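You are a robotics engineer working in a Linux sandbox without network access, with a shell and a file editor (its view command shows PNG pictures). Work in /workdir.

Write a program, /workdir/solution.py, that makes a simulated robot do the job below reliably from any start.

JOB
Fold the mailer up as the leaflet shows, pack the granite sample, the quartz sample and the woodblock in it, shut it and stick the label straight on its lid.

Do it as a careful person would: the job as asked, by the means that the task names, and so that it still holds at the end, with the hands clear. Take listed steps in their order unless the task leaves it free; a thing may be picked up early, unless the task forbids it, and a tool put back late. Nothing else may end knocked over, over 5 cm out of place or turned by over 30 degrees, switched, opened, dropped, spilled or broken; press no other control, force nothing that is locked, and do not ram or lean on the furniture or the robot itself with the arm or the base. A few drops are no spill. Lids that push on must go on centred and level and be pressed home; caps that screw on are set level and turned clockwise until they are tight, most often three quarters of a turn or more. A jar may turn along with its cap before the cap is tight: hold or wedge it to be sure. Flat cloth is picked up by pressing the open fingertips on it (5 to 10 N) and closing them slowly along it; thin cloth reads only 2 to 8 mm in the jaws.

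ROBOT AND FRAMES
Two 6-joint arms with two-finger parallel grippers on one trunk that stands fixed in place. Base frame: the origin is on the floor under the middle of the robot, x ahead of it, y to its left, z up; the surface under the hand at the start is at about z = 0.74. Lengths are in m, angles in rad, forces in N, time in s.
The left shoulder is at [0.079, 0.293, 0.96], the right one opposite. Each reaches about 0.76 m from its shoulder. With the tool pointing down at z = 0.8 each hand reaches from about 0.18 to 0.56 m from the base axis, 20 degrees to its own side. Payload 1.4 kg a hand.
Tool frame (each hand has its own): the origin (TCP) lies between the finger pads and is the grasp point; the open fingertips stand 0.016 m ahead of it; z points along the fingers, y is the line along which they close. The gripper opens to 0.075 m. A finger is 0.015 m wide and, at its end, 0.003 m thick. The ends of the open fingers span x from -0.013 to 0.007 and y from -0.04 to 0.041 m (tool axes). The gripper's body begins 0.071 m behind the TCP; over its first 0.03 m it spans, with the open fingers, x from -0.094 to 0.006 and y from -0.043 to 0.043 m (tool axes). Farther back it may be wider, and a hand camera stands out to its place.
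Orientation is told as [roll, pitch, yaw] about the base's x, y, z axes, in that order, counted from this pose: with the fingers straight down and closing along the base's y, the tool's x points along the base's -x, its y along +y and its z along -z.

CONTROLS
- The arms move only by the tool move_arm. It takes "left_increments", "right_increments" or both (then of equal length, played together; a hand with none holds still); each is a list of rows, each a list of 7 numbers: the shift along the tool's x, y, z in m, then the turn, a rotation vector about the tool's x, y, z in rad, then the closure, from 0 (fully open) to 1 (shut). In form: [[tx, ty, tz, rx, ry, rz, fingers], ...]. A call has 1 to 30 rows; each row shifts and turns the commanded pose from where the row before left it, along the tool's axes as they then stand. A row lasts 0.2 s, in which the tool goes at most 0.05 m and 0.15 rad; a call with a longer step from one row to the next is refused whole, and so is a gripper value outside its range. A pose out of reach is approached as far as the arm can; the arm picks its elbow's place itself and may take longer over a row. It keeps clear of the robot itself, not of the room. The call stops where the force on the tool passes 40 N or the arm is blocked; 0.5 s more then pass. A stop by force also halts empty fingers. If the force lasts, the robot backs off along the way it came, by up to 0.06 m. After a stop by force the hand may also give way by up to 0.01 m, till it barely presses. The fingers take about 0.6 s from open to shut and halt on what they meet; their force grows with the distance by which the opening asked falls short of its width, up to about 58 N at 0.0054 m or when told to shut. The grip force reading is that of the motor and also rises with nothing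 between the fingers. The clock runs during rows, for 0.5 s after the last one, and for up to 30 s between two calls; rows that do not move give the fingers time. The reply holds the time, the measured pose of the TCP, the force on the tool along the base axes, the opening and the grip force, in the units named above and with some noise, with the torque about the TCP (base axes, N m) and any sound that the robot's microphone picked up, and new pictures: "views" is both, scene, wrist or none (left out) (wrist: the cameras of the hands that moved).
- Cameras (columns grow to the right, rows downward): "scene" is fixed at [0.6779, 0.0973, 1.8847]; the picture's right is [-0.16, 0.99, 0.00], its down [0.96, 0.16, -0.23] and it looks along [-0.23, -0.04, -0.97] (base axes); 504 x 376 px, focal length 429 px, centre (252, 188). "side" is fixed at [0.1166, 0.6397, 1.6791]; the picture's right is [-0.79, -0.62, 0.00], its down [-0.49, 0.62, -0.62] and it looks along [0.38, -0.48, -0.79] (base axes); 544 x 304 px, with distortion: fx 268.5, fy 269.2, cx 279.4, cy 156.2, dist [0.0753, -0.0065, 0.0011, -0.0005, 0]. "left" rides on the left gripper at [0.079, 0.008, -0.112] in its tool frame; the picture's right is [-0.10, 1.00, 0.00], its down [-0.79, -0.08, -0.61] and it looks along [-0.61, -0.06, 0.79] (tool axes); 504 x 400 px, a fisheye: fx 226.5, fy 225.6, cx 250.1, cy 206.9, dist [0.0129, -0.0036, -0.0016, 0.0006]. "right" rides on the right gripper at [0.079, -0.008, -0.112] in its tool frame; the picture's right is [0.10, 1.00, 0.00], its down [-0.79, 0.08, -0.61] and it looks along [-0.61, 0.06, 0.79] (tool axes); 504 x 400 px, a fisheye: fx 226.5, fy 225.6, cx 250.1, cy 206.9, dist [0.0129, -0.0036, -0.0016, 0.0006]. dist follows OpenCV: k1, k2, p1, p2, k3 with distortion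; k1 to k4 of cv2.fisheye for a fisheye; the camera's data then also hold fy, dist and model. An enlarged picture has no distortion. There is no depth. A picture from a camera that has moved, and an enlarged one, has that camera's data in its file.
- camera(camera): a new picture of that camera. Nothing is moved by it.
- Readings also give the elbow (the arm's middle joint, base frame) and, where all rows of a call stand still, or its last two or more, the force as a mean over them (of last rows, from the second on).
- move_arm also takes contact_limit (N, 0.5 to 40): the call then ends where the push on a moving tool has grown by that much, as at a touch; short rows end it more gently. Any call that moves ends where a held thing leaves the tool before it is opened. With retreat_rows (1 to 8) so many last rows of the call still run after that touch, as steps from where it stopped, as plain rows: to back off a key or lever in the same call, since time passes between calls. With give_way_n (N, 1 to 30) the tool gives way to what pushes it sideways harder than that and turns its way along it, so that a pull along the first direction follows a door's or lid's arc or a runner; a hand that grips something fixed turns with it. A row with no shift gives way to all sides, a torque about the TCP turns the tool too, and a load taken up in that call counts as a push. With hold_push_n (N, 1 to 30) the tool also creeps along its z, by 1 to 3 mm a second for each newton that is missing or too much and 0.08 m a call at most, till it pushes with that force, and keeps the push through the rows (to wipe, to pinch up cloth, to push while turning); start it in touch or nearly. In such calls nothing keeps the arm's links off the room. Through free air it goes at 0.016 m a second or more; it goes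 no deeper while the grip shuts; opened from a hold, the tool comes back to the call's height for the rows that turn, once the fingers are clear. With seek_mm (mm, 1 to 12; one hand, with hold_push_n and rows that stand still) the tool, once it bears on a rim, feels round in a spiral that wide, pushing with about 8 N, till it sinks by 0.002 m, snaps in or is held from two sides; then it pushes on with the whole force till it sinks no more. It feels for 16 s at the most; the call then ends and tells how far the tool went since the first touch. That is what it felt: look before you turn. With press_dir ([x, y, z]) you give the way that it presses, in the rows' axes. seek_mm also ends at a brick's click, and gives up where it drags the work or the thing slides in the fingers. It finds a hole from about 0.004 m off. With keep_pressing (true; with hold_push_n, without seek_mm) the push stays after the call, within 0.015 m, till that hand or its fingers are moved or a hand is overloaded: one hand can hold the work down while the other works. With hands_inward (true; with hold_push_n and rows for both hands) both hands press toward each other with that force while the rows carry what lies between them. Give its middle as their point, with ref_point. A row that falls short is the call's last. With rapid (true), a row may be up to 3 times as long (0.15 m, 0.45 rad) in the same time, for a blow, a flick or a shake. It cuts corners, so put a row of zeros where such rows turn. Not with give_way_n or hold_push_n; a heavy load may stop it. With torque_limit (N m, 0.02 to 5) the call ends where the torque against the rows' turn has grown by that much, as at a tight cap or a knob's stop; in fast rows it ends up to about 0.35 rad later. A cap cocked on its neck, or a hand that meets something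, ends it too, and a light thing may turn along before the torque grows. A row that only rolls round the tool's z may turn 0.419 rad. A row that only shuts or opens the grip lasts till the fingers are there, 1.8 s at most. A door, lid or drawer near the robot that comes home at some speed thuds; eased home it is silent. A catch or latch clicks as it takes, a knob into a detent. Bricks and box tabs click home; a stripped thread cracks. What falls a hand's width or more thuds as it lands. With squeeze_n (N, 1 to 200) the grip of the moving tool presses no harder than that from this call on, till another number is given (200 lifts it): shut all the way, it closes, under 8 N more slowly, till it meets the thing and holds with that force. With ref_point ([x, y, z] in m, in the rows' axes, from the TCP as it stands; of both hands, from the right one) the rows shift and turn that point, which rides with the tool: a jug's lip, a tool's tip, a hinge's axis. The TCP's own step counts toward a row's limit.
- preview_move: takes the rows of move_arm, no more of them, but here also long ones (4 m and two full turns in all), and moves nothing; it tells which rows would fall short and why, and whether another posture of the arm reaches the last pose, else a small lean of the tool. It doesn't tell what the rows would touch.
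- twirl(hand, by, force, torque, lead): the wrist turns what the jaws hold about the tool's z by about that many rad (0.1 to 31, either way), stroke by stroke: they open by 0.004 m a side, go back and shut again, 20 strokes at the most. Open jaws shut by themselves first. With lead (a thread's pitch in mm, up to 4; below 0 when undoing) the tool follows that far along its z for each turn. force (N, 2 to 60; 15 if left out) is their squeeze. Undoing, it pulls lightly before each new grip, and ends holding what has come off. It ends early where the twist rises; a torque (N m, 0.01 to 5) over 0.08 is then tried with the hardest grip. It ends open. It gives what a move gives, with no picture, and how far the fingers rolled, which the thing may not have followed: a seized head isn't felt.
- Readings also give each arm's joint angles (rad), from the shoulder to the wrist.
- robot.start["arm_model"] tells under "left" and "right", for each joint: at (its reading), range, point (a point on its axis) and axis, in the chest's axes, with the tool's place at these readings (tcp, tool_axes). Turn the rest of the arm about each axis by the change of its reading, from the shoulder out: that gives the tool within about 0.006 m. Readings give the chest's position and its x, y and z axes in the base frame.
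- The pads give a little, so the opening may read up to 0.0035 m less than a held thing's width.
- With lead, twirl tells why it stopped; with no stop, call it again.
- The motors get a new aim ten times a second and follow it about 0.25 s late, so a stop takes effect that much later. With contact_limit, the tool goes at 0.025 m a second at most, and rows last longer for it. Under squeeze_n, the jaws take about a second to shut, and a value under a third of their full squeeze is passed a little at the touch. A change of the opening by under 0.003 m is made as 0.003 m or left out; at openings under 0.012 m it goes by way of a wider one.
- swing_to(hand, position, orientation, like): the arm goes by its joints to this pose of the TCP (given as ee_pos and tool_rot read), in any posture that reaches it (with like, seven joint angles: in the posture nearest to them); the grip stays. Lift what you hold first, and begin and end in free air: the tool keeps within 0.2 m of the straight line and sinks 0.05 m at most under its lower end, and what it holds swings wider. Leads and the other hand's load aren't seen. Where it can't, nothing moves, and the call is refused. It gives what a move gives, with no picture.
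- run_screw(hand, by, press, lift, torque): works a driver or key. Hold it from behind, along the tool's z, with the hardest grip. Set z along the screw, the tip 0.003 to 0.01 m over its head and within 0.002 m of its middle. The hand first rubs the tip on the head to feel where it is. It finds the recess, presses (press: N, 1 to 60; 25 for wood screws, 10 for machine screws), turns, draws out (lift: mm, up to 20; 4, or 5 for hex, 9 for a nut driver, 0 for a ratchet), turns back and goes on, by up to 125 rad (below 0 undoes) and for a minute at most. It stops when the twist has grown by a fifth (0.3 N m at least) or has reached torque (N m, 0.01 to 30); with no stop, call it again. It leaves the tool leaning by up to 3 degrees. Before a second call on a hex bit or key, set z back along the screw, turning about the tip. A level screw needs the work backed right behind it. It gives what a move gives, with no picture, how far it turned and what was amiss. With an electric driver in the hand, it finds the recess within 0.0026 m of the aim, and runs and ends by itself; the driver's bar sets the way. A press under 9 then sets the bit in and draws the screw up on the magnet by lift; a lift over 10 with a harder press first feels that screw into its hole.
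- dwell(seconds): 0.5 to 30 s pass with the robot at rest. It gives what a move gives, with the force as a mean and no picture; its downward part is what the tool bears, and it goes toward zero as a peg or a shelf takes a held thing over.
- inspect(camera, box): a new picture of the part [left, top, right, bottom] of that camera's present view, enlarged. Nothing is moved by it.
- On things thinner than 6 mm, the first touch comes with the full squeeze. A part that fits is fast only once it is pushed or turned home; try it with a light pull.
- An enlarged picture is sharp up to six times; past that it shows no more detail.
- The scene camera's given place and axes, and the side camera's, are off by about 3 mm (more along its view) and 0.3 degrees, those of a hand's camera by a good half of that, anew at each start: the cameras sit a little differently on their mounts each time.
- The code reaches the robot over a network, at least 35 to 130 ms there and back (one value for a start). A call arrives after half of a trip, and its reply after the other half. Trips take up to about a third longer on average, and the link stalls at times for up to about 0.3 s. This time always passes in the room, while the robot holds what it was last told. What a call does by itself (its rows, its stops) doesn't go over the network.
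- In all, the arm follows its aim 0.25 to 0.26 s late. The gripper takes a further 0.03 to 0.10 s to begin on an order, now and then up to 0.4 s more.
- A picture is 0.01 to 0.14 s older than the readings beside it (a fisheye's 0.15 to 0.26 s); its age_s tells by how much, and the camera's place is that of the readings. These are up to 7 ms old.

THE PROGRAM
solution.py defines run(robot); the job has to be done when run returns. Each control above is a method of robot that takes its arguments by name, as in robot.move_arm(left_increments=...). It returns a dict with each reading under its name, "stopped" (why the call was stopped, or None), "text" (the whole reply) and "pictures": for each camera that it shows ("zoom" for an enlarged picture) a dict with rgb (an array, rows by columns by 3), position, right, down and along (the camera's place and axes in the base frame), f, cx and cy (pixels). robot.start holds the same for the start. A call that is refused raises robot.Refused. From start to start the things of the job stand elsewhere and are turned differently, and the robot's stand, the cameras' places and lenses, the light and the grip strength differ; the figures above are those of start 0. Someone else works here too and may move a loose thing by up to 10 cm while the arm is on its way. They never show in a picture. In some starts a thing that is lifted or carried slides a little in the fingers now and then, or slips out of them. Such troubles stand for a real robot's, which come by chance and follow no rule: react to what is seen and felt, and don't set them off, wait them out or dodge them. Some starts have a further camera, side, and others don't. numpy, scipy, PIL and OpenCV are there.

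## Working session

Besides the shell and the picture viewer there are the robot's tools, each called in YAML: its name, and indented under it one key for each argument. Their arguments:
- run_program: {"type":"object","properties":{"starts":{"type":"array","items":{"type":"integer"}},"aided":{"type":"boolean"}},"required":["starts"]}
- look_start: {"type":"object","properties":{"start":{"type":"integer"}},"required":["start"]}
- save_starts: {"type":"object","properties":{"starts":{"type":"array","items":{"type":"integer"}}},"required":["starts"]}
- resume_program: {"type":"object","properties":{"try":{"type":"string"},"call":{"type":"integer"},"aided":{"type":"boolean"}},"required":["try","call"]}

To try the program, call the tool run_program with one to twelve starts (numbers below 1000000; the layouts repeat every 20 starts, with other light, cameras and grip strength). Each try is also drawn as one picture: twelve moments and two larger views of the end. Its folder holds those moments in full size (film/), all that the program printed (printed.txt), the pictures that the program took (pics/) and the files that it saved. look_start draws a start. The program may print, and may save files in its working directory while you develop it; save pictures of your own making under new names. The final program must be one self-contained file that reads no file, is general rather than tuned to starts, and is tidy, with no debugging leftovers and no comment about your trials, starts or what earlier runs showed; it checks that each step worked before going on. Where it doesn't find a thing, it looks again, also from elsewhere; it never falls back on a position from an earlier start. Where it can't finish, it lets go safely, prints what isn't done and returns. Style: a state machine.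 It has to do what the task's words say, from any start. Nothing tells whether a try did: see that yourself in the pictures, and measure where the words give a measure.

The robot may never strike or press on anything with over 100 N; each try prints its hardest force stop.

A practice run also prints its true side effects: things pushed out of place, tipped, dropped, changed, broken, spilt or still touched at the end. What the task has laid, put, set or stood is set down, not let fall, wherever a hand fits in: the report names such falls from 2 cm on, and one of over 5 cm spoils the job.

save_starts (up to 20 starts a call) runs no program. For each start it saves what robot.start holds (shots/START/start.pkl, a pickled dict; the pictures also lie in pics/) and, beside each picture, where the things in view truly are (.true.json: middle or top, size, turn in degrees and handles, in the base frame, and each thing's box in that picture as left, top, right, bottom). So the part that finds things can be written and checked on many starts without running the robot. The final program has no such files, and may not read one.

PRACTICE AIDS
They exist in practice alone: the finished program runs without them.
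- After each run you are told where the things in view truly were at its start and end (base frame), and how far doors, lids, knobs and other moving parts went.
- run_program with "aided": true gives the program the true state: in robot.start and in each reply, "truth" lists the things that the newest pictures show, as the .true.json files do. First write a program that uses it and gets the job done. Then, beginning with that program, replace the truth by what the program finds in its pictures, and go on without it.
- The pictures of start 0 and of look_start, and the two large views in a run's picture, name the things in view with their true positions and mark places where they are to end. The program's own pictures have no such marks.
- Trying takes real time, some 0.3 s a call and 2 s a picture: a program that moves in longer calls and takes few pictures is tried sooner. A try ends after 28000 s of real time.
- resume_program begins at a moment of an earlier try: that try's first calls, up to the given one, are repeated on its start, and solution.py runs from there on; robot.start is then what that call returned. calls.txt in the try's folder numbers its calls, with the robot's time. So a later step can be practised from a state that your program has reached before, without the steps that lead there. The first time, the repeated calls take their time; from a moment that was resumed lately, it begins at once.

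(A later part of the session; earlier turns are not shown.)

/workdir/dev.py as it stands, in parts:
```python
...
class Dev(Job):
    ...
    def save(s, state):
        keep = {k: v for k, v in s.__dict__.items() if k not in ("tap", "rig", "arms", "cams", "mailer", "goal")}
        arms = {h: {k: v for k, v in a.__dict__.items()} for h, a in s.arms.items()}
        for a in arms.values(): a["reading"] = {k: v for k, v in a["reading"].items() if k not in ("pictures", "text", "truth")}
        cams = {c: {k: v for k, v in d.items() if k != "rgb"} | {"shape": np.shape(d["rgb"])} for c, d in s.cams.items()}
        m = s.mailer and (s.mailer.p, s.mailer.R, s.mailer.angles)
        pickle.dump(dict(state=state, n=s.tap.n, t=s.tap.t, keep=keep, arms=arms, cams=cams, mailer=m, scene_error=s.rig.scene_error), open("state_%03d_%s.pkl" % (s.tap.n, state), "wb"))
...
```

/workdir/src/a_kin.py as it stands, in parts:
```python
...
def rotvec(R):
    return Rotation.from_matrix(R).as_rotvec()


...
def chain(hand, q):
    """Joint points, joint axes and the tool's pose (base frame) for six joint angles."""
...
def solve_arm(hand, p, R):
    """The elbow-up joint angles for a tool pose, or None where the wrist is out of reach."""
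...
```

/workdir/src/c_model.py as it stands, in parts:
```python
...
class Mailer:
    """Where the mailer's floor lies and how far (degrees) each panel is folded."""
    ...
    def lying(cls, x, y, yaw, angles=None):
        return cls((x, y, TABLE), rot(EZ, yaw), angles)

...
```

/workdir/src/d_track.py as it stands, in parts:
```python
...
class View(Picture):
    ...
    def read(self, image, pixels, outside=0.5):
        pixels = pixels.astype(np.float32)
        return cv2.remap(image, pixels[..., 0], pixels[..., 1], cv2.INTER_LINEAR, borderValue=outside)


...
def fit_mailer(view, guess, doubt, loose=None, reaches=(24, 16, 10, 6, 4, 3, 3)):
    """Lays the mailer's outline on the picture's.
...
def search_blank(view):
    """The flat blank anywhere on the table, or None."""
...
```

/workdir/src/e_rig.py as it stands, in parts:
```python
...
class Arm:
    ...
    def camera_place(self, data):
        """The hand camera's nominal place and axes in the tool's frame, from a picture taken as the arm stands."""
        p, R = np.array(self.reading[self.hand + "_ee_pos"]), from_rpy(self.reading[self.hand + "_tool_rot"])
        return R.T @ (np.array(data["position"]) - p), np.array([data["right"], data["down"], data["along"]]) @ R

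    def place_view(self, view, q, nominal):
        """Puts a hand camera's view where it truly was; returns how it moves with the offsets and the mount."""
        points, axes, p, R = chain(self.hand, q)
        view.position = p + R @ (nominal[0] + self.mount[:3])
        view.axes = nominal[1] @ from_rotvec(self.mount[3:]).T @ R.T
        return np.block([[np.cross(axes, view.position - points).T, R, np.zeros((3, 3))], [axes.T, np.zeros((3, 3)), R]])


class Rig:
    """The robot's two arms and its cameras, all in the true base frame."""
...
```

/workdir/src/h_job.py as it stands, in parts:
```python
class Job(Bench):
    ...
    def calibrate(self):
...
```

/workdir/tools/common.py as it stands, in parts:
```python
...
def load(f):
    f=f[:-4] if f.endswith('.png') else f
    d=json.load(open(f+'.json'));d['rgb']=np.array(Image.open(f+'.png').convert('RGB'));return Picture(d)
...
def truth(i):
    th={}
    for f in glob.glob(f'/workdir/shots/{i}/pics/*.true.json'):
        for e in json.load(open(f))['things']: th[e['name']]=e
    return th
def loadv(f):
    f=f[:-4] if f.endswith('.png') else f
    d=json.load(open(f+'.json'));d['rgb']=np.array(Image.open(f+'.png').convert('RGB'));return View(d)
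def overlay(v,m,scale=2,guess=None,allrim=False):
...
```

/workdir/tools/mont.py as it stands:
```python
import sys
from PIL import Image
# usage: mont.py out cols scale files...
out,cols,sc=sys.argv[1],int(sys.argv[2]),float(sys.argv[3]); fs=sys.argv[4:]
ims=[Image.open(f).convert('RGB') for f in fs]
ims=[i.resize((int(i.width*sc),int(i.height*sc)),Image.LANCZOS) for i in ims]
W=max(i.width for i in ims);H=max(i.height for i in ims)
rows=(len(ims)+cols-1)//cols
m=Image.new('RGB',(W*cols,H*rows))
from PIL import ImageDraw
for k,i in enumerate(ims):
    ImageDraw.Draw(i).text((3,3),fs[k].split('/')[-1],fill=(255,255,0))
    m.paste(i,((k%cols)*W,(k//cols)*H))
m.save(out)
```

run_program:
  starts: [2,17,18,1]
  aided: true

```text
start 2: the program ran to its end; ended at 85 s after 45 calls; force stops 1, the hardest at 40 N; side effects: sample box is still touched; picture: runs/016_start2/film.png
truly, at the start (base frame, m): mailer middle [0.415, 0.061, 0.741], turned -70.0 degrees; granite sample middle [0.54, 0.474, 0.749], turned 45.0 degrees; mailer inside top [0.418, 0.063, 0.743], turned -70.0 degrees; quartz sample middle [0.612, 0.324, 0.749], turned 15.0 degrees; woodblock middle [0.342, -0.261, 0.749], turned -23.0 degrees; label middle [0.596, -0.253, 0.815], turned -88.0 degrees; mailer right front ear middle [0.373, -0.088, 0.741], turned to -0.0 degrees (shut 90.0, open 0.0); mailer front wall middle [0.33, 0.031, 0.741], turned to 0.0 degrees (shut 90.0, open 0.0); mailer right outer wall middle [0.46, -0.066, 0.741], turned to -0.0 degrees (shut 90.0, open 0.0); mailer right wall top middle [0.472, -0.099, 0.741], turned to 0.0 degrees (shut 90.0, open 0.0); mailer right inner wall middle [0.484, -0.131, 0.741], turned to 0.0 degrees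 (shut 90.0, open 0.0); mailer right back ear middle [0.541, -0.027, 0.741], turned to 0.0 degrees (shut 90.0, open 0.0); mailer left front ear middle [0.288, 0.15, 0.741], turned to -0.0 degrees (shut 90.0, open 0.0); mailer back wall middle [0.5, 0.092, 0.741], turned to -0.0 degrees (shut 90.0, open 0.0); mailer left inner wall middle [0.345, 0.253, 0.741], turned to 0.0 degrees (shut 90.0, open 0.0); mailer left outer wall middle [0.369, 0.188, 0.741], turned to -0.0 degrees (shut 90.0, open 0.0)
truly, at the end (base frame, m): mailer middle [0.403, 0.058, 0.741], turned -83.0 degrees; granite sample middle [0.54, 0.474, 0.749], turned 45.0 degrees; mailer inside top [0.407, 0.059, 0.743], turned -83.0 degrees; quartz sample middle [0.612, 0.324, 0.749], turned 15.0 degrees; woodblock middle [0.342, -0.261, 0.749], turned -23.0 degrees; label middle [0.596, -0.253, 0.815], turned -88.0 degrees; mailer front wall middle [0.313, 0.047, 0.742], turned to 0.0 degrees (shut 90.0, open 0.0); mailer back wall middle [0.493, 0.07, 0.742], turned to 0.0 degrees (shut 90.0, open 0.0); mailer right front ear middle [0.33, -0.078, 0.742], turned to 0.2 degrees (shut 90.0, open 0.0); mailer left outer wall middle [0.386, 0.192, 0.742], turned to 0.6 degrees (shut 90.0, open 0.0); mailer left back ear middle [0.476, 0.195, 0.742], turned to 0.0 degrees (shut 90.0, open 0.0); mailer left wall top middle [0.382, 0.227, 0.742], turned to 0.1 degrees (shut 90.0, open 0.0); mailer left front ear middle [0.299, 0.172, 0.742], turned to 0.0 degrees (shut 90.0, open 0.0); mailer right outer wall middle [0.42, -0.076, 0.742], turned to 0.1 degrees (shut 90.0, open 0.0); mailer left inner wall middle [0.377, 0.261, 0.743], turned to -0.0 degrees (shut 90.0, open 0.0); mailer lid middle [0.581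, 0.081, 0.742], turned to -0.0 degrees (shut 90.0, open 0.0)
truly, parts that move: mailer right front ear turns from 90 (shut) to 0 (open) degrees: -0 at the start, -0 to 0.2 on the way, 0.2 at the end; mailer front wall turns from 90 (shut) to 0 (open) degrees: 0 at the start, 0 to 0.1 on the way, 0 at the end; mailer right outer wall turns from 90 (shut) to 0 (open) degrees: -0 at the start, -0 to 0.1 on the way, 0.1 at the end; mailer right wall top turns from 90 (shut) to 0 (open) degrees: 0 at the start, 0 to 0.4 on the way, 0.4 at the end; mailer right inner wall turns from 90 (shut) to 0 (open) degrees: 0 at the start, 0 to 0 on the way, -0 at the end; mailer right back ear turns from 90 (shut) to 0 (open) degrees: 0 at the start, 0 to 0 on the way, 0 at the end; mailer left front ear turns from 90 (shut) to 0 (open) degrees: -0 at the start, -0 to -0 on the way, 0 at the end; mailer back wall turns from 90 (shut) to 0 (open) degrees: -0 at the start, -0 to -0 on the way, 0 at the end
FAILED in front_wall a move was stopped on its way

start 17: the program ran to its end; ended at 84 s after 46 calls; force stops 1, the hardest at 40 N; side effects: sample box is still touched; picture: runs/016_start17/film.png
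truly, at the start (base frame, m): mailer middle [0.449, 0.017, 0.741], turned -102.0 degrees; granite sample middle [0.299, 0.302, 0.749], turned 5.0 degrees; mailer inside top [0.453, 0.017, 0.743], turned -102.0 degrees; quartz sample middle [0.437, 0.355, 0.749], turned 76.0 degrees; woodblock middle [0.316, -0.298, 0.749], turned 171.0 degrees; label middle [0.524, -0.238, 0.815], turned -121.0 degrees; mailer left front ear middle [0.388, 0.16, 0.741], turned to -0.0 degrees (shut 90.0, open 0.0); mailer right front ear middle [0.335, -0.087, 0.741], turned to -0.0 degrees (shut 90.0, open 0.0); mailer left outer wall middle [0.477, 0.149, 0.741], turned to -0.0 degrees (shut 90.0, open 0.0); mailer left wall top middle [0.485, 0.183, 0.741], turned to 0.0 degrees (shut 90.0, open 0.0); mailer front wall middle [0.361, 0.036, 0.741], turned to 0.0 degrees (shut 90.0, open 0.0); mailer left inner wall middle [0.492, 0.217, 0.741], turned to 0.0 degrees (shut 90.0, open 0.0); mailer right outer wall middle [0.42, -0.115, 0.741], turned to -0.0 degrees (shut 90.0, open 0.0); mailer right wall top middle [0.413, -0.149, 0.741], turned to 0.0 degrees (shut 90.0, open 0.0); mailer right inner wall middle [0.406, -0.182, 0.741], turned to 0.0 degrees (shut 90.0, open 0.0); mailer left back ear middle [0.563, 0.122, 0.741], turned to 0.0 degrees (shut 90.0, open 0.0)
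truly, at the end (base frame, m): mailer middle [0.411, 0.018, 0.741], turned -92.0 degrees; granite sample middle [0.299, 0.302, 0.749], turned 5.0 degrees; mailer inside top [0.415, 0.018, 0.743], turned -92.0 degrees; quartz sample middle [0.437, 0.355, 0.749], turned 76.0 degrees; woodblock middle [0.316, -0.298, 0.749], turned 171.0 degrees; label middle [0.524, -0.238, 0.815], turned -121.0 degrees; mailer front wall middle [0.321, 0.021, 0.742], turned to 1.0 degrees (shut 90.0, open 0.0); mailer left outer wall middle [0.415, 0.153, 0.742], turned to 0.6 degrees (shut 90.0, open 0.0); mailer right front ear middle [0.318, -0.105, 0.742], turned to 0.2 degrees (shut 90.0, open 0.0); mailer back wall middle [0.502, 0.015, 0.742], turned to 0.0 degrees (shut 90.0, open 0.0); mailer left back ear middle [0.504, 0.141, 0.742], turned to 0.2 degrees (shut 90.0, open 0.0); mailer left wall top middle [0.417, 0.188, 0.742], turned to 0.3 degrees (shut 90.0, open 0.0); mailer left front ear middle [0.326, 0.147, 0.742], turned to 0.5 degrees (shut 90.0, open 0.0); mailer right outer wall middle [0.407, -0.117, 0.742], turned to 0.2 degrees (shut 90.0, open 0.0); mailer left inner wall middle [0.418, 0.222, 0.743], turned to -0.0 degrees (shut 90.0, open 0.0); mailer right wall top middle [0.405, -0.152, 0.742], turned to 0.2 degrees (shut 90.0, open 0.0)
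truly, parts that move: mailer left front ear turns from 90 (shut) to 0 (open) degrees: -0 at the start, -0 to 0.5 on the way, 0.5 at the end; mailer right front ear turns from 90 (shut) to 0 (open) degrees: -0 at the start, -0 to 0.2 on the way, 0.2 at the end; mailer left outer wall turns from 90 (shut) to 0 (open) degrees: -0 at the start, -0 to 0.6 on the way, 0.6 at the end; mailer left wall top turns from 90 (shut) to 0 (open) degrees: 0 at the start, 0 to 0.4 on the way, 0.3 at the end; mailer front wall turns from 90 (shut) to 0 (open) degrees: 0 at the start, 0 to 1 on the way, 1 at the end; mailer left inner wall turns from 90 (shut) to 0 (open) degrees: 0 at the start, 0 to 0 on the way, -0 at the end; mailer right outer wall turns from 90 (shut) to 0 (open) degrees: -0 at the start, -0 to 0.2 on the way, 0.2 at the end; mailer right wall top turns from 90 (shut) to 0 (open) degrees: 0 at the start, 0 to 0.3 on the way, 0.2 at the end
FAILED in front_wall a move was stopped on its way

start 18: the program ran to its end; ended at 85 s after 46 calls; force stops 1, the hardest at 40 N; side effects: sample box is still touched; picture: runs/016_start18/film.png
truly, at the start (base frame, m): mailer middle [0.455, 0.194, 0.741], turned -84.0 degrees; granite sample middle [0.389, 0.473, 0.749], turned 37.0 degrees; mailer inside top [0.459, 0.194, 0.743], turned -84.0 degrees; quartz sample middle [0.538, 0.426, 0.749], turned 91.0 degrees; woodblock middle [0.364, -0.202, 0.749], turned 129.0 degrees; label middle [0.689, -0.212, 0.815], turned -67.0 degrees; mailer right front ear middle [0.378, 0.06, 0.741], turned to -0.0 degrees (shut 90.0, open 0.0); mailer left front ear middle [0.354, 0.311, 0.741], turned to -0.0 degrees (shut 90.0, open 0.0);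 mailer front wall middle [0.365, 0.185, 0.741], turned to 0.0 degrees (shut 90.0, open 0.0); mailer left outer wall middle [0.442, 0.328, 0.741], turned to -0.0 degrees (shut 90.0, open 0.0); mailer right inner wall middle [0.474, -0.009, 0.741], turned to 0.0 degrees (shut 90.0, open 0.0); mailer right wall top middle [0.471, 0.025, 0.741], turned to 0.0 degrees (shut 90.0, open 0.0); mailer left wall top middle [0.439, 0.363, 0.741], turned to 0.0 degrees (shut 90.0, open 0.0); mailer right outer wall middle [0.468, 0.06, 0.741], turned to -0.0 degrees (shut 90.0, open 0.0); mailer left inner wall middle [0.435, 0.397, 0.741], turned to 0.0 degrees (shut 90.0, open 0.0); mailer left back ear middle [0.532, 0.328, 0.741], turned to 0.0 degrees (shut 90.0, open 0.0)
truly, at the end (base frame, m): mailer middle [0.406, 0.115, 0.741], turned -83.0 degrees; granite sample middle [0.389, 0.473, 0.749], turned 37.0 degrees; mailer inside top [0.41, 0.115, 0.743], turned -83.0 degrees; quartz sample middle [0.538, 0.426, 0.749], turned 91.0 degrees; woodblock middle [0.364, -0.202, 0.749], turned 129.0 degrees; label middle [0.689, -0.212, 0.815], turned -67.0 degrees; mailer front wall middle [0.316, 0.104, 0.742], turned to 0.0 degrees (shut 90.0, open 0.0); mailer left outer wall middle [0.39, 0.249, 0.742], turned to 0.2 degrees (shut 90.0, open 0.0); mailer right front ear middle [0.332, -0.021, 0.742], turned to 0.2 degrees (shut 90.0, open 0.0); mailer back wall middle [0.496, 0.125, 0.741], turned to 0.0 degrees (shut 90.0, open 0.0); mailer left back ear middle [0.48, 0.251, 0.742], turned to 0.2 degrees (shut 90.0, open 0.0); mailer left wall top middle [0.386, 0.284, 0.742], turned to 0.2 degrees (shut 90.0, open 0.0); mailer left front ear middle [0.303, 0.23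, 0.742], turned to 0.1 degrees (shut 90.0, open 0.0); mailer right outer wall middle [0.421, -0.019, 0.742], turned to 0.2 degrees (shut 90.0, open 0.0); mailer left inner wall middle [0.382, 0.318, 0.742], turned to -0.0 degrees (shut 90.0, open 0.0); mailer right wall top middle [0.426, -0.054, 0.742], turned to 0.3 degrees (shut 90.0, open 0.0)
truly, parts that move: mailer right front ear turns from 90 (shut) to 0 (open) degrees: -0 at the start, -0 to 0.2 on the way, 0.2 at the end; mailer left front ear turns from 90 (shut) to 0 (open) degrees: -0 at the start, -0 to 0.1 on the way, 0.1 at the end; mailer front wall turns from 90 (shut) to 0 (open) degrees: 0 at the start, 0 to 0.1 on the way, 0 at the end; mailer left outer wall turns from 90 (shut) to 0 (open) degrees: -0 at the start, -0 to 0.4 on the way, 0.2 at the end; mailer right inner wall turns from 90 (shut) to 0 (open) degrees: 0 at the start, 0 to 0 on the way, -0 at the end; mailer right wall top turns from 90 (shut) to 0 (open) degrees: 0 at the start, 0 to 0.5 on the way, 0.3 at the end; mailer left wall top turns from 90 (shut) to 0 (open) degrees: 0 at the start, 0 to 0.3 on the way, 0.2 at the end; mailer right outer wall turns from 90 (shut) to 0 (open) degrees: -0 at the start, -0 to 0.2 on the way, 0.2 at the end
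FAILED in front_wall a move was stopped on its way

start 1: the program ran to its end; ended at 84 s after 46 calls; force stops 1, the hardest at 40 N; side effects: sample box is still touched; picture: runs/016_start1/film.png
truly, at the start (base frame, m): mailer middle [0.349, 0.118, 0.741], turned -74.0 degrees; granite sample middle [0.378, 0.472, 0.749], turned 8.0 degrees; mailer inside top [0.353, 0.119, 0.743], turned -74.0 degrees; quartz sample middle [0.514, 0.456, 0.749], turned 43.0 degrees; woodblock middle [0.255, -0.219, 0.749], turned 59.0 degrees; label middle [0.393, -0.308, 0.815], turned -99.0 degrees; mailer right front ear middle [0.298, -0.028, 0.741], turned to -0.0 degrees (shut 90.0, open 0.0); mailer front wall middle [0.262, 0.093, 0.741], turned to 0.0 degrees (shut 90.0, open 0.0); mailer right outer wall middle [0.386, -0.012, 0.741], turned to -0.0 degrees (shut 90.0, open 0.0); mailer right wall top middle [0.395, -0.046, 0.741], turned to 0.0 degrees (shut 90.0, open 0.0); mailer right inner wall middle [0.405, -0.079, 0.741], turned to 0.0 degrees (shut 90.0, open 0.0); mailer left wall top middle [0.302, 0.281, 0.741], turned to 0.0 degrees (shut 90.0, open 0.0); mailer left inner wall middle [0.293, 0.314, 0.741], turned to 0.0 degrees (shut 90.0, open 0.0); mailer left outer wall middle [0.312, 0.248, 0.741], turned to -0.0 degrees (shut 90.0, open 0.0); mailer left back ear middle [0.4, 0.264, 0.741], turned to 0.0 degrees (shut 90.0, open 0.0); mailer left front ear middle [0.229, 0.215, 0.741], turned to -0.0 degrees (shut 90.0, open 0.0)
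truly, at the end (base frame, m): mailer middle [0.381, 0.08, 0.741], turned -86.0 degrees; granite sample middle [0.378, 0.472, 0.749], turned 8.0 degrees; mailer inside top [0.385, 0.08, 0.743], turned -86.0 degrees; quartz sample middle [0.514, 0.456, 0.749], turned 43.0 degrees; woodblock middle [0.255, -0.219, 0.749], turned 59.0 degrees; label middle [0.393, -0.308, 0.815], turned -99.0 degrees; mailer front wall middle [0.291, 0.073, 0.742], turned to 0.6 degrees (shut 90.0, open 0.0); mailer left outer wall middle [0.37, 0.214, 0.742], turned to 0.5 degrees (shut 90.0, open 0.0); mailer right front ear middle [0.302, -0.053, 0.742], turned to 0.2 degrees (shut 90.0, open 0.0); mailer back wall middle [0.471, 0.087, 0.742], turned to 0.2 degrees (shut 90.0, open 0.0); mailer left back ear middle [0.46, 0.212, 0.742], turned to 0.1 degrees (shut 90.0, open 0.0); mailer left wall top middle [0.368, 0.249, 0.742], turned to 0.2 degrees (shut 90.0, open 0.0); mailer left front ear middle [0.282, 0.198, 0.742], turned to 0.0 degrees (shut 90.0, open 0.0); mailer right outer wall middle [0.391, -0.055, 0.742], turned to 0.6 degrees (shut 90.0, open 0.0); mailer left inner wall middle [0.365, 0.283, 0.742], turned to -0.1 degrees (shut 90.0, open 0.0); mailer right wall top middle [0.394, -0.09, 0.742], turned to 0.0 degrees (shut 90.0, open 0.0)
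truly, parts that move: mailer right front ear turns from 90 (shut) to 0 (open) degrees: -0 at the start, -0 to 0.2 on the way, 0.2 at the end; mailer front wall turns from 90 (shut) to 0 (open) degrees: 0 at the start, 0 to 0.6 on the way, 0.6 at the end; mailer right outer wall turns from 90 (shut) to 0 (open) degrees: -0 at the start, -0 to 0.6 on the way, 0.6 at the end; mailer right wall top turns from 90 (shut) to 0 (open) degrees: 0 at the start, 0 to 0.1 on the way, 0 at the end; mailer right inner wall turns from 90 (shut) to 0 (open) degrees: 0 at the start, 0 to 0.1 on the way, 0.1 at the end; mailer left wall top turns from 90 (shut) to 0 (open) degrees: 0 at the start, 0 to 0.4 on the way, 0.2 at the end; mailer left inner wall turns from 90 (shut) to 0 (open) degrees: 0 at the start, -0.1 to 0 on the way, -0.1 at the end; mailer left outer wall turns from 90 (shut) to 0 (open) degrees: -0 at the start, -0 to 0.5 on the way, 0.5 at the end
FAILED in front_wall a move was stopped on its way
```

```bash
cd /workdir; for s in 2 17 18 1; do echo "--- $s"; cut -c1-230 runs/016_start$s/log.txt; done
```

```text
--- 2
== survey #0 t0
== calibrate #3 t5
== place #31 t58
  look #34 right n=409  pose err [-0.1  6.2 -1.5] 0.2 tilt 0
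  look #37 right n=400  pose err [ 0.6  5.3 -1.7] 0.3 tilt 0
== front_wall #38 t73
  look #40 right n=253  pose err [ 0.6  5.9 -1.1] 0.4 tilt 0
   TEXT #42 stops so far: 1, the hardest at 40 N
   TEXT #42 stopped in row 16 (left hand): the force on the tool passed its limit at 40 N (the readings are from after the stop); the commanded pose is now the measured one
TROUBLE a move was stopped on its way
failed #43 t84 r [  46 -124    3] d[-1  0  0] F[-1  0  0] w50.0 l [-40  22   2] d[ 5 -4  3] F[ 0  0 -4] w0.0 |  | pose err [-0.9  2.  -0.1] -0.6 tilt 0
--- 17
== survey #0 t0
== calibrate #3 t5
== place #31 t57
  look #34 right n=402  pose err [ 7.5  2.  -1. ] -0.8 tilt 0
  look #37 right n=401  pose err [ 7.4  1.5 -1.5] -0.1 tilt 0
== front_wall #38 t72
  look #40 right n=252  pose err [ 4.3  1.  -0.3] -0.1 tilt 0
   TEXT #43 stops so far: 1, the hardest at 40 N
   TEXT #43 stopped in row 3 (left hand): the force on the tool passed its limit at 40 N (the readings are from after the stop); the commanded pose is now the measured one
TROUBLE a move was stopped on its way
failed #44 t83 r [  47 -122    2] d[1 0 0] F[1 0 0] w50.0 l [-40  22   2] d[ 0 -3  3] F[1 0 0] w0.0 |  | pose err [ 4.7 -4.   0.7] -2.1 tilt 0
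--- 18
== survey #0 t0
== calibrate #3 t5
== place #31 t56
  look #34 right n=340  pose err [ 9.4  6.7 -0.6] -1.6 tilt 0
  look #37 right n=318  pose err [10.6  4.7 -2. ] -1.2 tilt 0
== front_wall #38 t73
  look #40 right n=162  pose err [ 3.   2.  -0.8] -0.8 tilt 0
   TEXT #43 stops so far: 1, the hardest at 40 N
   TEXT #43 stopped in row 2 (left hand): the force on the tool passed its limit at 40 N (the readings are from after the stop); the commanded pose is now the measured one
TROUBLE a move was stopped on its way
failed #44 t85 r [  53 -122    1] d[1 0 0] F[2 0 1] w50.2 l [-40  22   2] d[ 4 -2  8] F[0 1 0] w0.0 |  | pose err [ 2.8 -8.   0.2] -5.8 tilt 0
--- 1
== survey #0 t0
== calibrate #3 t5
== place #31 t56
  look #34 right n=402  pose err [-2.1 14.7 -4.2] 0.6 tilt 0
  look #37 right n=405  pose err [-3.9 15.3 -3.8] 0.1 tilt 0
== front_wall #38 t71
  look #40 right n=239  pose err [-3.1 14.3 -3.9] 0.1 tilt 0
   TEXT #43 stops so far: 1, the hardest at 40 N
   TEXT #43 stopped in row 3 (left hand): the force on the tool passed its limit at 40 N (the readings are from after the stop); the commanded pose is now the measured one
TROUBLE a move was stopped on its way
failed #44 t83 r [  46 -122    4] d[0 0 0] F[0 0 0] w50.0 l [-40  22   2] d[-2 -4  6] F[1 3 1] w0.0 |  | pose err [-2.4  8.3 -2.9] -0.9 tilt 0
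```

```bash
cd /workdir; ls runs/016_start1/pics/*.png | tr '\n' ' '; cat runs/016_start1/calls.txt | tr '\n' ';'; python3 tools/mont.py view/a.png 5 0.75 $(ls runs/016_start1/pics/0*.png | sed -n 5,19p)
```

```text
runs/016_start1/pics/000_left.png runs/016_start1/pics/000_right.png runs/016_start1/pics/000_scene.png runs/016_start1/pics/000_side.png runs/016_start1/pics/002_scene.png runs/016_start1/pics/004_zoom.png runs/016_start1/pics/007_left.png runs/016_start1/pics/009_left.png runs/016_start1/pics/012_left.png runs/016_start1/pics/014_left.png runs/016_start1/pics/016_left.png runs/016_start1/pics/019_left.png runs/016_start1/pics/023_right.png runs/016_start1/pics/025_right.png runs/016_start1/pics/028_right.png runs/016_start1/pics/030_right.png runs/016_start1/pics/032_right.png runs/016_start1/pics/035_right.png runs/016_start1/pics/042_right.png runs/016_start1/pics/046_right.png runs/016_start1/pics/050_right.png runs/016_start1/pics/055_left.png runs/016_start1/pics/056_right.png runs/016_start1/pics/057_zoom.png 1 3.2 s move_arm;2 3.3 s camera;3 5.2 s dwell;4 5.2 s inspect;5 8.4 s move_arm;6 8.5 s camera;7 10.8 s move_arm;8 10.9 s camera;9 13.9 s move_arm;10 14.0 s camera;11 16.4 s move_arm;12 16.5 s camera;13 18.6 s move_arm;14 18.7 s camera;15 21.5 s move_arm;16 21.6 s camera;17 25.4 s move_arm;18 29.8 s move_arm;19 29.9 s camera;20 31.9 s move_arm;21 32.0 s camera;22 35.1 s move_arm;23 35.2 s camera;24 37.6 s move_arm;25 37.7 s camera;26 39.7 s move_arm;27 39.8 s camera;28 42.7 s move_arm;29 42.8 s camera;30 46.6 s move_arm;31 56.1 s dwell;32 60.7 s move_arm;33 64.7 s move_arm;34 64.8 s camera;35 66.4 s move_arm;36 70.0 s move_arm;37 70.1 s camera;38 71.3 s dwell;39 75.1 s move_arm;40 75.2 s camera;41 78.3 s move_arm;42 82.2 s move_arm;43 83.2 s move_arm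;44 83.3 s camera;45 83.4 s camera;46 83.6 s inspect;
```

View /workdir/view/a.png

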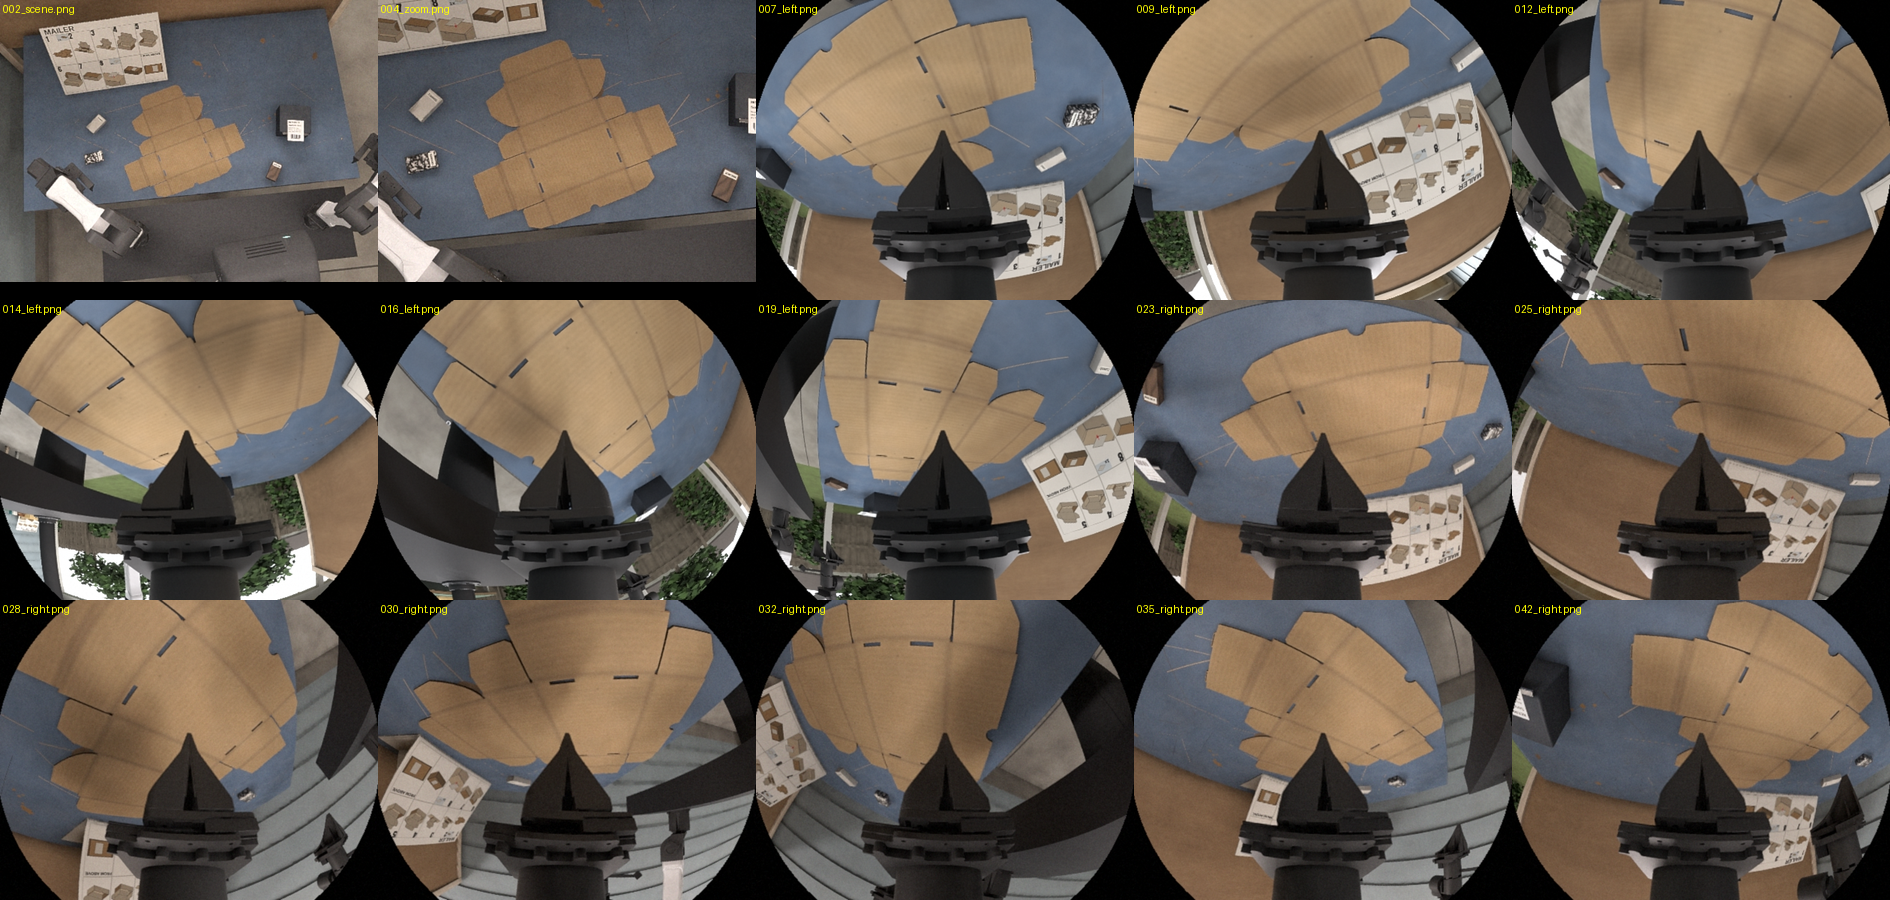

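```bash
cd /workdir; cat > /tmp/s.py <<'E'
exec(open('/workdir/tools/common.py').read())
import time
def shots_of(run,i):
    st=pickle.load(open(f'shots/{i}/start.pkl','rb'))
    class R: start=st
    rig=Rig(R);fs=sorted(glob.glob(f'runs/{run}_start{i}/pics/*.png'))[4:]
    sc=loadv(fs[0]);z=loadv(fs[1]);z.nominal=z.position,z.axes;shots=[]
    for f in fs[2:14]:
        h=f[:-4].split('_')[-1];v=loadv(f);nom=rig.arms[h].camera_place(st['pictures'][h])
        Rt=v.axes.T@nom[1];p=v.position-Rt@nom[0];q=solve_arm(h,p,Rt);shots.append((h,v,q,nom))
    return rig,sc,z,shots
if __name__=='__main__':
  for i in (1,18,17,2):
    rig,sc,z,shots=shots_of('016',i);t=truth(i)['mailer']
    b=search_blank(sc);print(i,'scene err',(b.p-t['centre'])[:2]*1000,math.degrees(b.yaw)-t['yaw'])
    b2,used=rig.calibrate(shots,z,b);print('  cal err',(b2.p-t['centre'])[:2]*1000,math.degrees(b2.yaw)-t['yaw'],used,'scene',rig.scene_error*1000)
    for h,a in rig.arms.items(): print('  ',h,np.degrees(a.offsets).round(1),(a.mount*1000).round(1))
    ims=[]
    for h,v,q,nom in shots:
        rig.arms[h].place_view(v,q+rig.arms[h].offsets,nom)
        m,_,n=fit_mailer(v,b2,np.diag([.01]*3+[.03]*3)**2)
        print('     ',h[0],n,((m.p-b2.p)*1000).round(1),np.degrees(rotvec(m.R@b2.R.T)).round(2))
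        ims.append(overlay(v,b2,1))
    if i==1:
        M=Image.new('RGB',(504*4,400*3))
        for k,im in enumerate(ims): M.paste(im,(k%4*504,k//4*400))
        M.save('view/a.png')
E
cp /tmp/s.py tools/cal.py; python3 /tmp/s.py
```

```text
1 scene err [-3.9362 -4.3665] -0.12730236446964227
  cal err [17.6236  5.6398] 0.24542440089315676 5 scene [ 6.5793  2.2435 -5.2848  4.1488 -9.9201  4.5404]
   left [-0.4 -0.5  0.5 -4.4  0.9 -0.2] [-1.6  0.2 -0.3  1.2  0.3 -0.1]
   right [ 0.1  0.6 -0.2 -3.9  0.6  5.1] [ 1.3  0.6 -1.3 -9.3  0.9  0.3]
      l 394 [-0.7 -0.7 -0.6] [ 0.11 -0.13 -0.01]
      l 255 [-0.5 -0.3 -0.2] [ 0.22 -0.17  0.05]
      l 268 [ 0.2 -0.6  0.8] [-0.21  0.13  0.16]
      l 317 [1.1 0.5 0.1] [-0.04 -0.08  0.16]
      l 288 [ 0.3 -1.  -0.2] [ 0.38  0.09 -0.06]
      l 391 [-0.2 -0.  -0.2] [0.01 0.   0.1 ]
      r 411 [-0.2  1.1 -0.5] [-0.27 -0.21  0.19]
      r 266 [-0.3  1.1 -0.8] [-0.29 -0.21 -0.09]
      r 334 [-15.  -11.7 -14.1] [-2.47  2.98  0.08]
      r 360 [4.9 4.5 4.9] [ 0.53 -0.4  -0.05]
      r 328 [-1.8 -2.7 -0.8] [-0.35  0.23 -0.21]
      r 411 [-1.7 -1.1 -2.5] [-0.23  0.37 -0.22]
18 scene err [1.7747 6.0958] -0.3867132883220563
  cal err [ 6.5292 -9.2633] -2.031418703978048 6 scene [  1.8421  -3.7728  -4.5319  -7.529   -0.3355 -18.3872]
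   left [ 0.2 -1.2  1.7 -4.5 -2.8  1.2] [ 1.  -1.3 -4.9  0.8 -1.9  0.3]
   right [-1.6  1.2 -1.6  4.   1.8 -0.8] [ 0.7  0.1 -1.2 -1.5  5.1 -0.1]
      l 344 [ 0.1 -0.9 -1.6] [0.13 0.06 0.04]
      l 353 [0.2 0.  0.4] [ 0.08 -0.15  0.15]
      l 274 [ 1.1 -0.6  2.2] [-0.39  0.23 -0.13]
      l 342 [1.5 0.4 0.3] [-0.11  0.1   0.05]
      l 291 [ 0.6 -0.2 -1.1] [-0.13  0.01 -0.03]
      l 393 [-0.3 -0.5 -1.7] [0.11 0.09 0.09]
      r 337 [-2.5 -0.2 -0.3] [0.12 0.21 0.15]
      r 283 [ 0.3 -3.3 -0. ] [-0.05 -0.01 -0.27]
      r 329 [2.4 3.1 5.3] [ 0.74 -0.72  0.11]
      r 427 [-3.  -2.7 -6.2] [-0.44  0.33 -0.22]
      r 398 [-0.5  4.1  0.9] [ 0.16 -0.08 -0.2 ]
      r 356 [ 1.   0.2 -0.1] [ 0.1   0.07 -0.27]
17 scene err [-6.5391  2.2321] -0.3390990138192933
  cal err [ 1.8167 -5.9587] -0.7404003387823224 6 scene [ 3.3635 -2.9396 -2.7707 -2.4563 -4.5013 -3.7302]
   left [-0.3 -0.2  0.8 -2.2 -2.2  0.1] [ 0.2 -1.  -1.4  0.4  1.6  0.3]
   right [-0.4  0.1  0.2  0.3  2.3 -0.3] [-2.1 -0.1 -0.8 -2.7  0.7  0. ]
      l 359 [-0.1 -0.6 -0.8] [ 0.14  0.   -0.14]
      l 318 [ 0.4 -0.5  1.1] [ 0.04 -0.16 -0.09]
      l 289 [0.4 0.1 0.9] [-0.16  0.13  0.06]
      l 341 [ 0.1  0.3 -1. ] [-0.17  0.09 -0.07]
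      l 271 [ 0.1 -0.6  0.4] [-0.09 -0.09  0.05]
      l 386 [ 0.2  0.5 -1.3] [-0.02  0.16  0.09]
      r 343 [ 0.1  0.2 -0.5] [-0.03  0.12  0.16]
      r 336 [-0.1  0.3  0.7] [-0.14 -0.09 -0.09]
      r 264 [-0.7 -0.1  0.1] [0.31 0.14 0.05]
      r 313 [-0.6 -0.6 -0.9] [ 0.15 -0.04 -0.05]
      r 291 [0.5 0.7 1.2] [ 0.14  0.04 -0.13]
      r 372 [ 0.2 -0.3 -0.5] [-0.05  0.06 -0.08]
2 scene err [-0.3561  0.6816] 0.036481867231572096
  cal err [6.1424 1.4049] 0.20128665121453082 6 scene [ 2.0202  0.4097 -2.3146  0.4282 -3.5992  1.4169]
   left [-1.   0.1  0.4 -1.2 -0.9  0.7] [ 0.5  1.   0.4 -0.7 -0.6 -0.3]
   right [ 0.5  0.3 -0.3 -2.   0.4 -2.6] [ 1.3  0.4 -0.6 -1.2  0.6 -0.4]
      l 393 [ 0.6  0.4 -0.9] [ 0.01  0.07 -0.07]
      l 321 [ 0.2 -0.6  0.5] [-0.02 -0.1   0.06]
      l 274 [-0.9 -0.4  0.3] [-0.27  0.24 -0.11]
      l 330 [-0.4  0.9 -0.6] [-0.14  0.05  0.01]
      l 297 [-0.2 -0.6  1.4] [ 0.09 -0.25 -0.08]
      l 417 [ 0.5  0.8 -0.4] [-0.04  0.13  0.06]
      r 395 [ 0.1  0.  -0.7] [-0.09  0.16  0.23]
      r 302 [ 0.4 -0.2  0.6] [ 0.18 -0.08  0.28]
      r 318 [-0.1 -0.1  0.5] [0.11 0.13 0.07]
      r 375 [-0.3 -0.3 -0.5] [ 0.16  0.06 -0.04]
      r 246 [-0.5  0.2  0.1] [ 0.26 -0.21 -0.07]
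      r 408 [ 1.2 -0.6 -1. ] [-0.01  0.14 -0.16]
```

```bash
cd /workdir; cat > /tmp/s.py <<'E'
__name__='x';exec(open('/workdir/tools/cal.py').read())
for i in (1,18,17,2):
    rig,sc,z,shots=shots_of('016',i);t=truth(i)
    b=search_blank(sc);b2,used=rig.calibrate(shots,z,b)
    # precise true pose from pivots/handles
    m=t['mailer'];T=Mailer.lying(*m['centre'][:2],math.radians(m['yaw']))
    print('start',i)
    for h,v,q,nom in shots:
        a=rig.arms[h];a.place_view(v,q+a.offsets,nom)
        m,_,n=fit_mailer(v,b2,np.diag([.01]*3+[.03]*3)**2)
        # camera pose in true frame
        Rd=T.R@m.R.T;cp=T.p+Rd@(v.position-m.p);ca=v.axes@Rd.T
        Rt=ca.T@nom[1];p=cp-Rt@nom[0];qt=solve_arm(h,p,Rt)
        P,A,pp,RR=chain(h,q);com=pp+RR@np.array([-0.03,0,-0.10])
        tq=np.cross(A,com-P)@(0,0,-1)*1000
        print('  ',h[0],'q',np.degrees(q).round(0),'dq',np.degrees(qt-q).round(1) if qt is not None else None,'lever',tq[3:].round(0))
E
python3 /tmp/s.py
```

```text
start 1
   l q [ 15.   6. 127.  37.  93.  15.] dq [ 1.2 -3.3  3.2 -4.2  1.   1.2] lever [11.  1. -0.]
   l q [ 28.  27. 113.  12. 114.   7.] dq [ 1.3 -2.6  3.3 -4.4  1.3  1.4] lever [ 50. -22.   4.]
   l q [ 23.  42.  86.  59.  71. -35.] dq [ 1.5 -3.2  5.3 -6.9  1.   1.4] lever [-29.  15.  -5.]
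   l q [  8.  28. 106.  44.  60. -87.] dq [ 1.2 -3.7  5.2 -6.4  1.   1.2] lever [ 3. 21.  0.]
   l q [ 38.   2. 145.  16.  87. -71.] dq [ 3.3 -3.2  3.1 -4.7  1.9  3.2] lever [ 37. -10.   4.]
   l q [  8.   3. 131.  31.  77. -40.] dq [ 1.4 -3.8  3.6 -4.4  1.3  1.3] lever [25.  6. -0.]
   r q [50. 36. 84. 54. 98. 50.] dq [ 1.4 -3.3  5.9 -6.4  0.3  6.9] lever [6. 2. 0.]
   r q [ 50.  61.  50.  52. 122.  31.] dq [ 1.1 -5.  10.2 -8.4  0.2  6.4] lever [ 26. -28.   4.]
   r q [ 42.  73.  30.  78.  69. -14.] dq [  0.8 -10.6  18.1 -15.1   0.4   6.2] lever [-17.  20.  -5.]
   r q [ 39.  47.  76.  40.  65. -52.] dq [ 0.9 -3.8  8.6 -7.6  0.7  5.9] lever [31. 17. -0.]
   r q [ 62.  34. 100.  29.  94. -48.] dq [ 1.9 -1.8  3.6 -5.2  0.9  6.9] lever [ 31. -14.   4.]
   r q [ 47.  26. 101.  33.  89.  -2.] dq [ 1.6 -3.1  4.8 -5.6  0.8  6.4] lever [34.  1. -0.]
start 18
   l q [ -1.   5. 129.  37.  90.  -1.] dq [-1.  -4.8  3.9 -3.3 -2.7  2.1] lever [ 9. -0. -0.]
   l q [ 16.  22. 122.   4. 108.  -3.] dq [-0.2 -3.7  4.4 -4.4 -2.1  2.5] lever [ 60. -18.   4.]
   l q [ 12.  39.  92.  59.  72. -46.] dq [-0.9 -4.   5.7 -6.3 -2.6  2.5] lever [-35.  11.  -5.]
   l q [  -5.   30.  103.   52.   60. -101.] dq [-1.7 -4.2  5.4 -5.3 -2.8  1.3] lever [-12.  21.  -0.]
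   l q [ 19.  -6. 152.  19.  81. -89.] dq [ 0.1 -5.5  3.4 -2.3 -2.1  3.1] lever [37. -4.  4.]
   l q [ -9.   4. 130.  36.  73. -57.] dq [-1.9 -4.8  4.  -3.3 -3.   1.1] lever [19.  8. -0.]
   r q [53. 43. 73. 58. 98. 53.] dq [-1.   2.1 -3.4  4.8  1.7 -2.1] lever [6. 2. 0.]
   r q [ 50.  62.  49.  52. 122.  31.] dq [-0.5  3.  -5.1  5.2  1.2 -2.1] lever [ 27. -28.   4.]
   r q [ 42.  70.  35.  76.  69. -14.] dq [ -0.8   7.6 -13.7  11.6   2.   -2.1] lever [-13.  20.  -5.]
   r q [ 40.  47.  75.  40.  66. -51.] dq [-1.   2.7 -5.6  6.9  1.4 -2.6] lever [35. 16.  0.]
   r q [ 62.  34. 100.  30.  94. -47.] dq [-1.7  0.7 -0.9  4.   1.4 -3.1] lever [ 30. -14.   4.]
   r q [52. 35. 87. 38. 91.  2.] dq [-1.   1.6 -2.4  4.8  1.3 -2.5] lever [34. -0. -0.]
start 17
   l q [ 35.  17. 113.  41.  96.  35.] dq [-0.6 -1.4  2.  -2.1 -2.3  0.7] lever [10.  1. -0.]
   l q [ 41.  41.  89.  29. 119.  21.] dq [-0.6 -1.1  2.3 -2.4 -2.2  0.8] lever [ 37. -26.   4.]
   l q [ 36.  55.  63.  65.  69. -20.] dq [-0.6 -1.8  3.7 -3.6 -2.   0.5] lever [-19.  19.  -5.]
   l q [ 25.  33.  99.  37.  62. -67.] dq [-0.7 -1.7  2.8 -2.7 -1.8  0.5] lever [21. 19. -0.]
   l q [ 54.  20. 124.  20.  92. -55.] dq [-0.3 -1.2  2.  -2.2 -1.9  0.7] lever [ 32. -13.   4.]
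   l q [ 30.  10. 123.  28.  83. -19.] dq [-0.4 -1.8  2.2 -2.  -1.9  0.6] lever [33.  3. -0.]
   r q [ 37.  19. 110.  42.  96.  37.] dq [ 0.2  0.5 -0.7  0.6  2.2 -0.4] lever [10.  1. -0.]
   r q [ 43.  43.  84.  32. 120.  23.] dq [ 0.1  0.6 -1.   0.7  1.9 -0.7] lever [ 35. -26.   4.]
   r q [ 37.  58.  57.  66.  69. -19.] dq [ 0.4  1.8 -3.2  2.1  2.5 -0.2] lever [-17.  19.  -5.]
   r q [ 27.  35.  96.  37.  62. -65.] dq [ 0.6  0.8 -1.6  1.6  2.5 -0.2] lever [24. 19. -0.]
   r q [ 56.  22. 120.  21.  93. -53.] dq [ 0.4  0.6 -0.5  0.7  2.4 -0.4] lever [ 33. -13.   4.]
   r q [ 33.  11. 122.  28.  84. -16.] dq [ 0.4  0.7 -1.   0.9  2.2 -0.4] lever [33.  3. -0.]
start 2
   l q [ 24.  10. 122.  38.  94.  24.] dq [-0.4 -1.3  1.9 -1.5 -0.7  1.3] lever [11.  1. -0.]
   l q [ 34.  32. 104.  18. 116.  13.] dq [-0.6 -0.7  2.  -1.8 -0.8  0.9] lever [ 45. -24.   4.]
   l q [ 28.  47.  78.  60.  70. -28.] dq [-0.5 -0.9  2.4 -2.5 -0.5  1.2] lever [-25.  16.  -5.]
   l q [ 15.  30. 104.  40.  61. -78.] dq [-0.5 -0.7  1.5 -1.9 -0.7  1.2] lever [11. 21.  0.]
   l q [ 46.   9. 137.  17.  90. -63.] dq [-0.5 -0.2  1.1 -1.5 -1.   1.2] lever [ 35. -12.   4.]
   l q [ 18.   5. 129.  29.  79. -31.] dq [-0.5 -1.1  1.8 -1.6 -0.7  1. ] lever [30.  5. -0.]
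   r q [46. 28. 97. 47. 97. 46.] dq [ 1.4 -1.1  1.8 -2.7  0.6 -1.3] lever [ 8.  2. -0.]
   r q [ 49.  56.  62.  45. 122.  29.] dq [ 1.2 -0.7  1.9 -2.3  0.7 -1.4] lever [ 29. -28.   4.]
   r q [ 42.  70.  35.  75.  69. -14.] dq [ 0.9 -3.3  6.9 -5.8  0.5 -1.9] lever [-14.  20.  -5.]
   r q [ 35.  40.  88.  36.  64. -56.] dq [ 0.9 -1.   1.9 -2.9  0.7 -2.2] lever [32. 17.  0.]
   r q [ 62.  32. 104.  27.  94. -48.] dq [ 1.1 -0.3  0.5 -1.7  0.5 -2. ] lever [ 32. -15.   4.]
   r q [ 42.  19. 111.  30.  87.  -7.] dq [ 1.4 -1.3  1.7 -2.6  0.7 -1.9] lever [34.  1. -0.]
```

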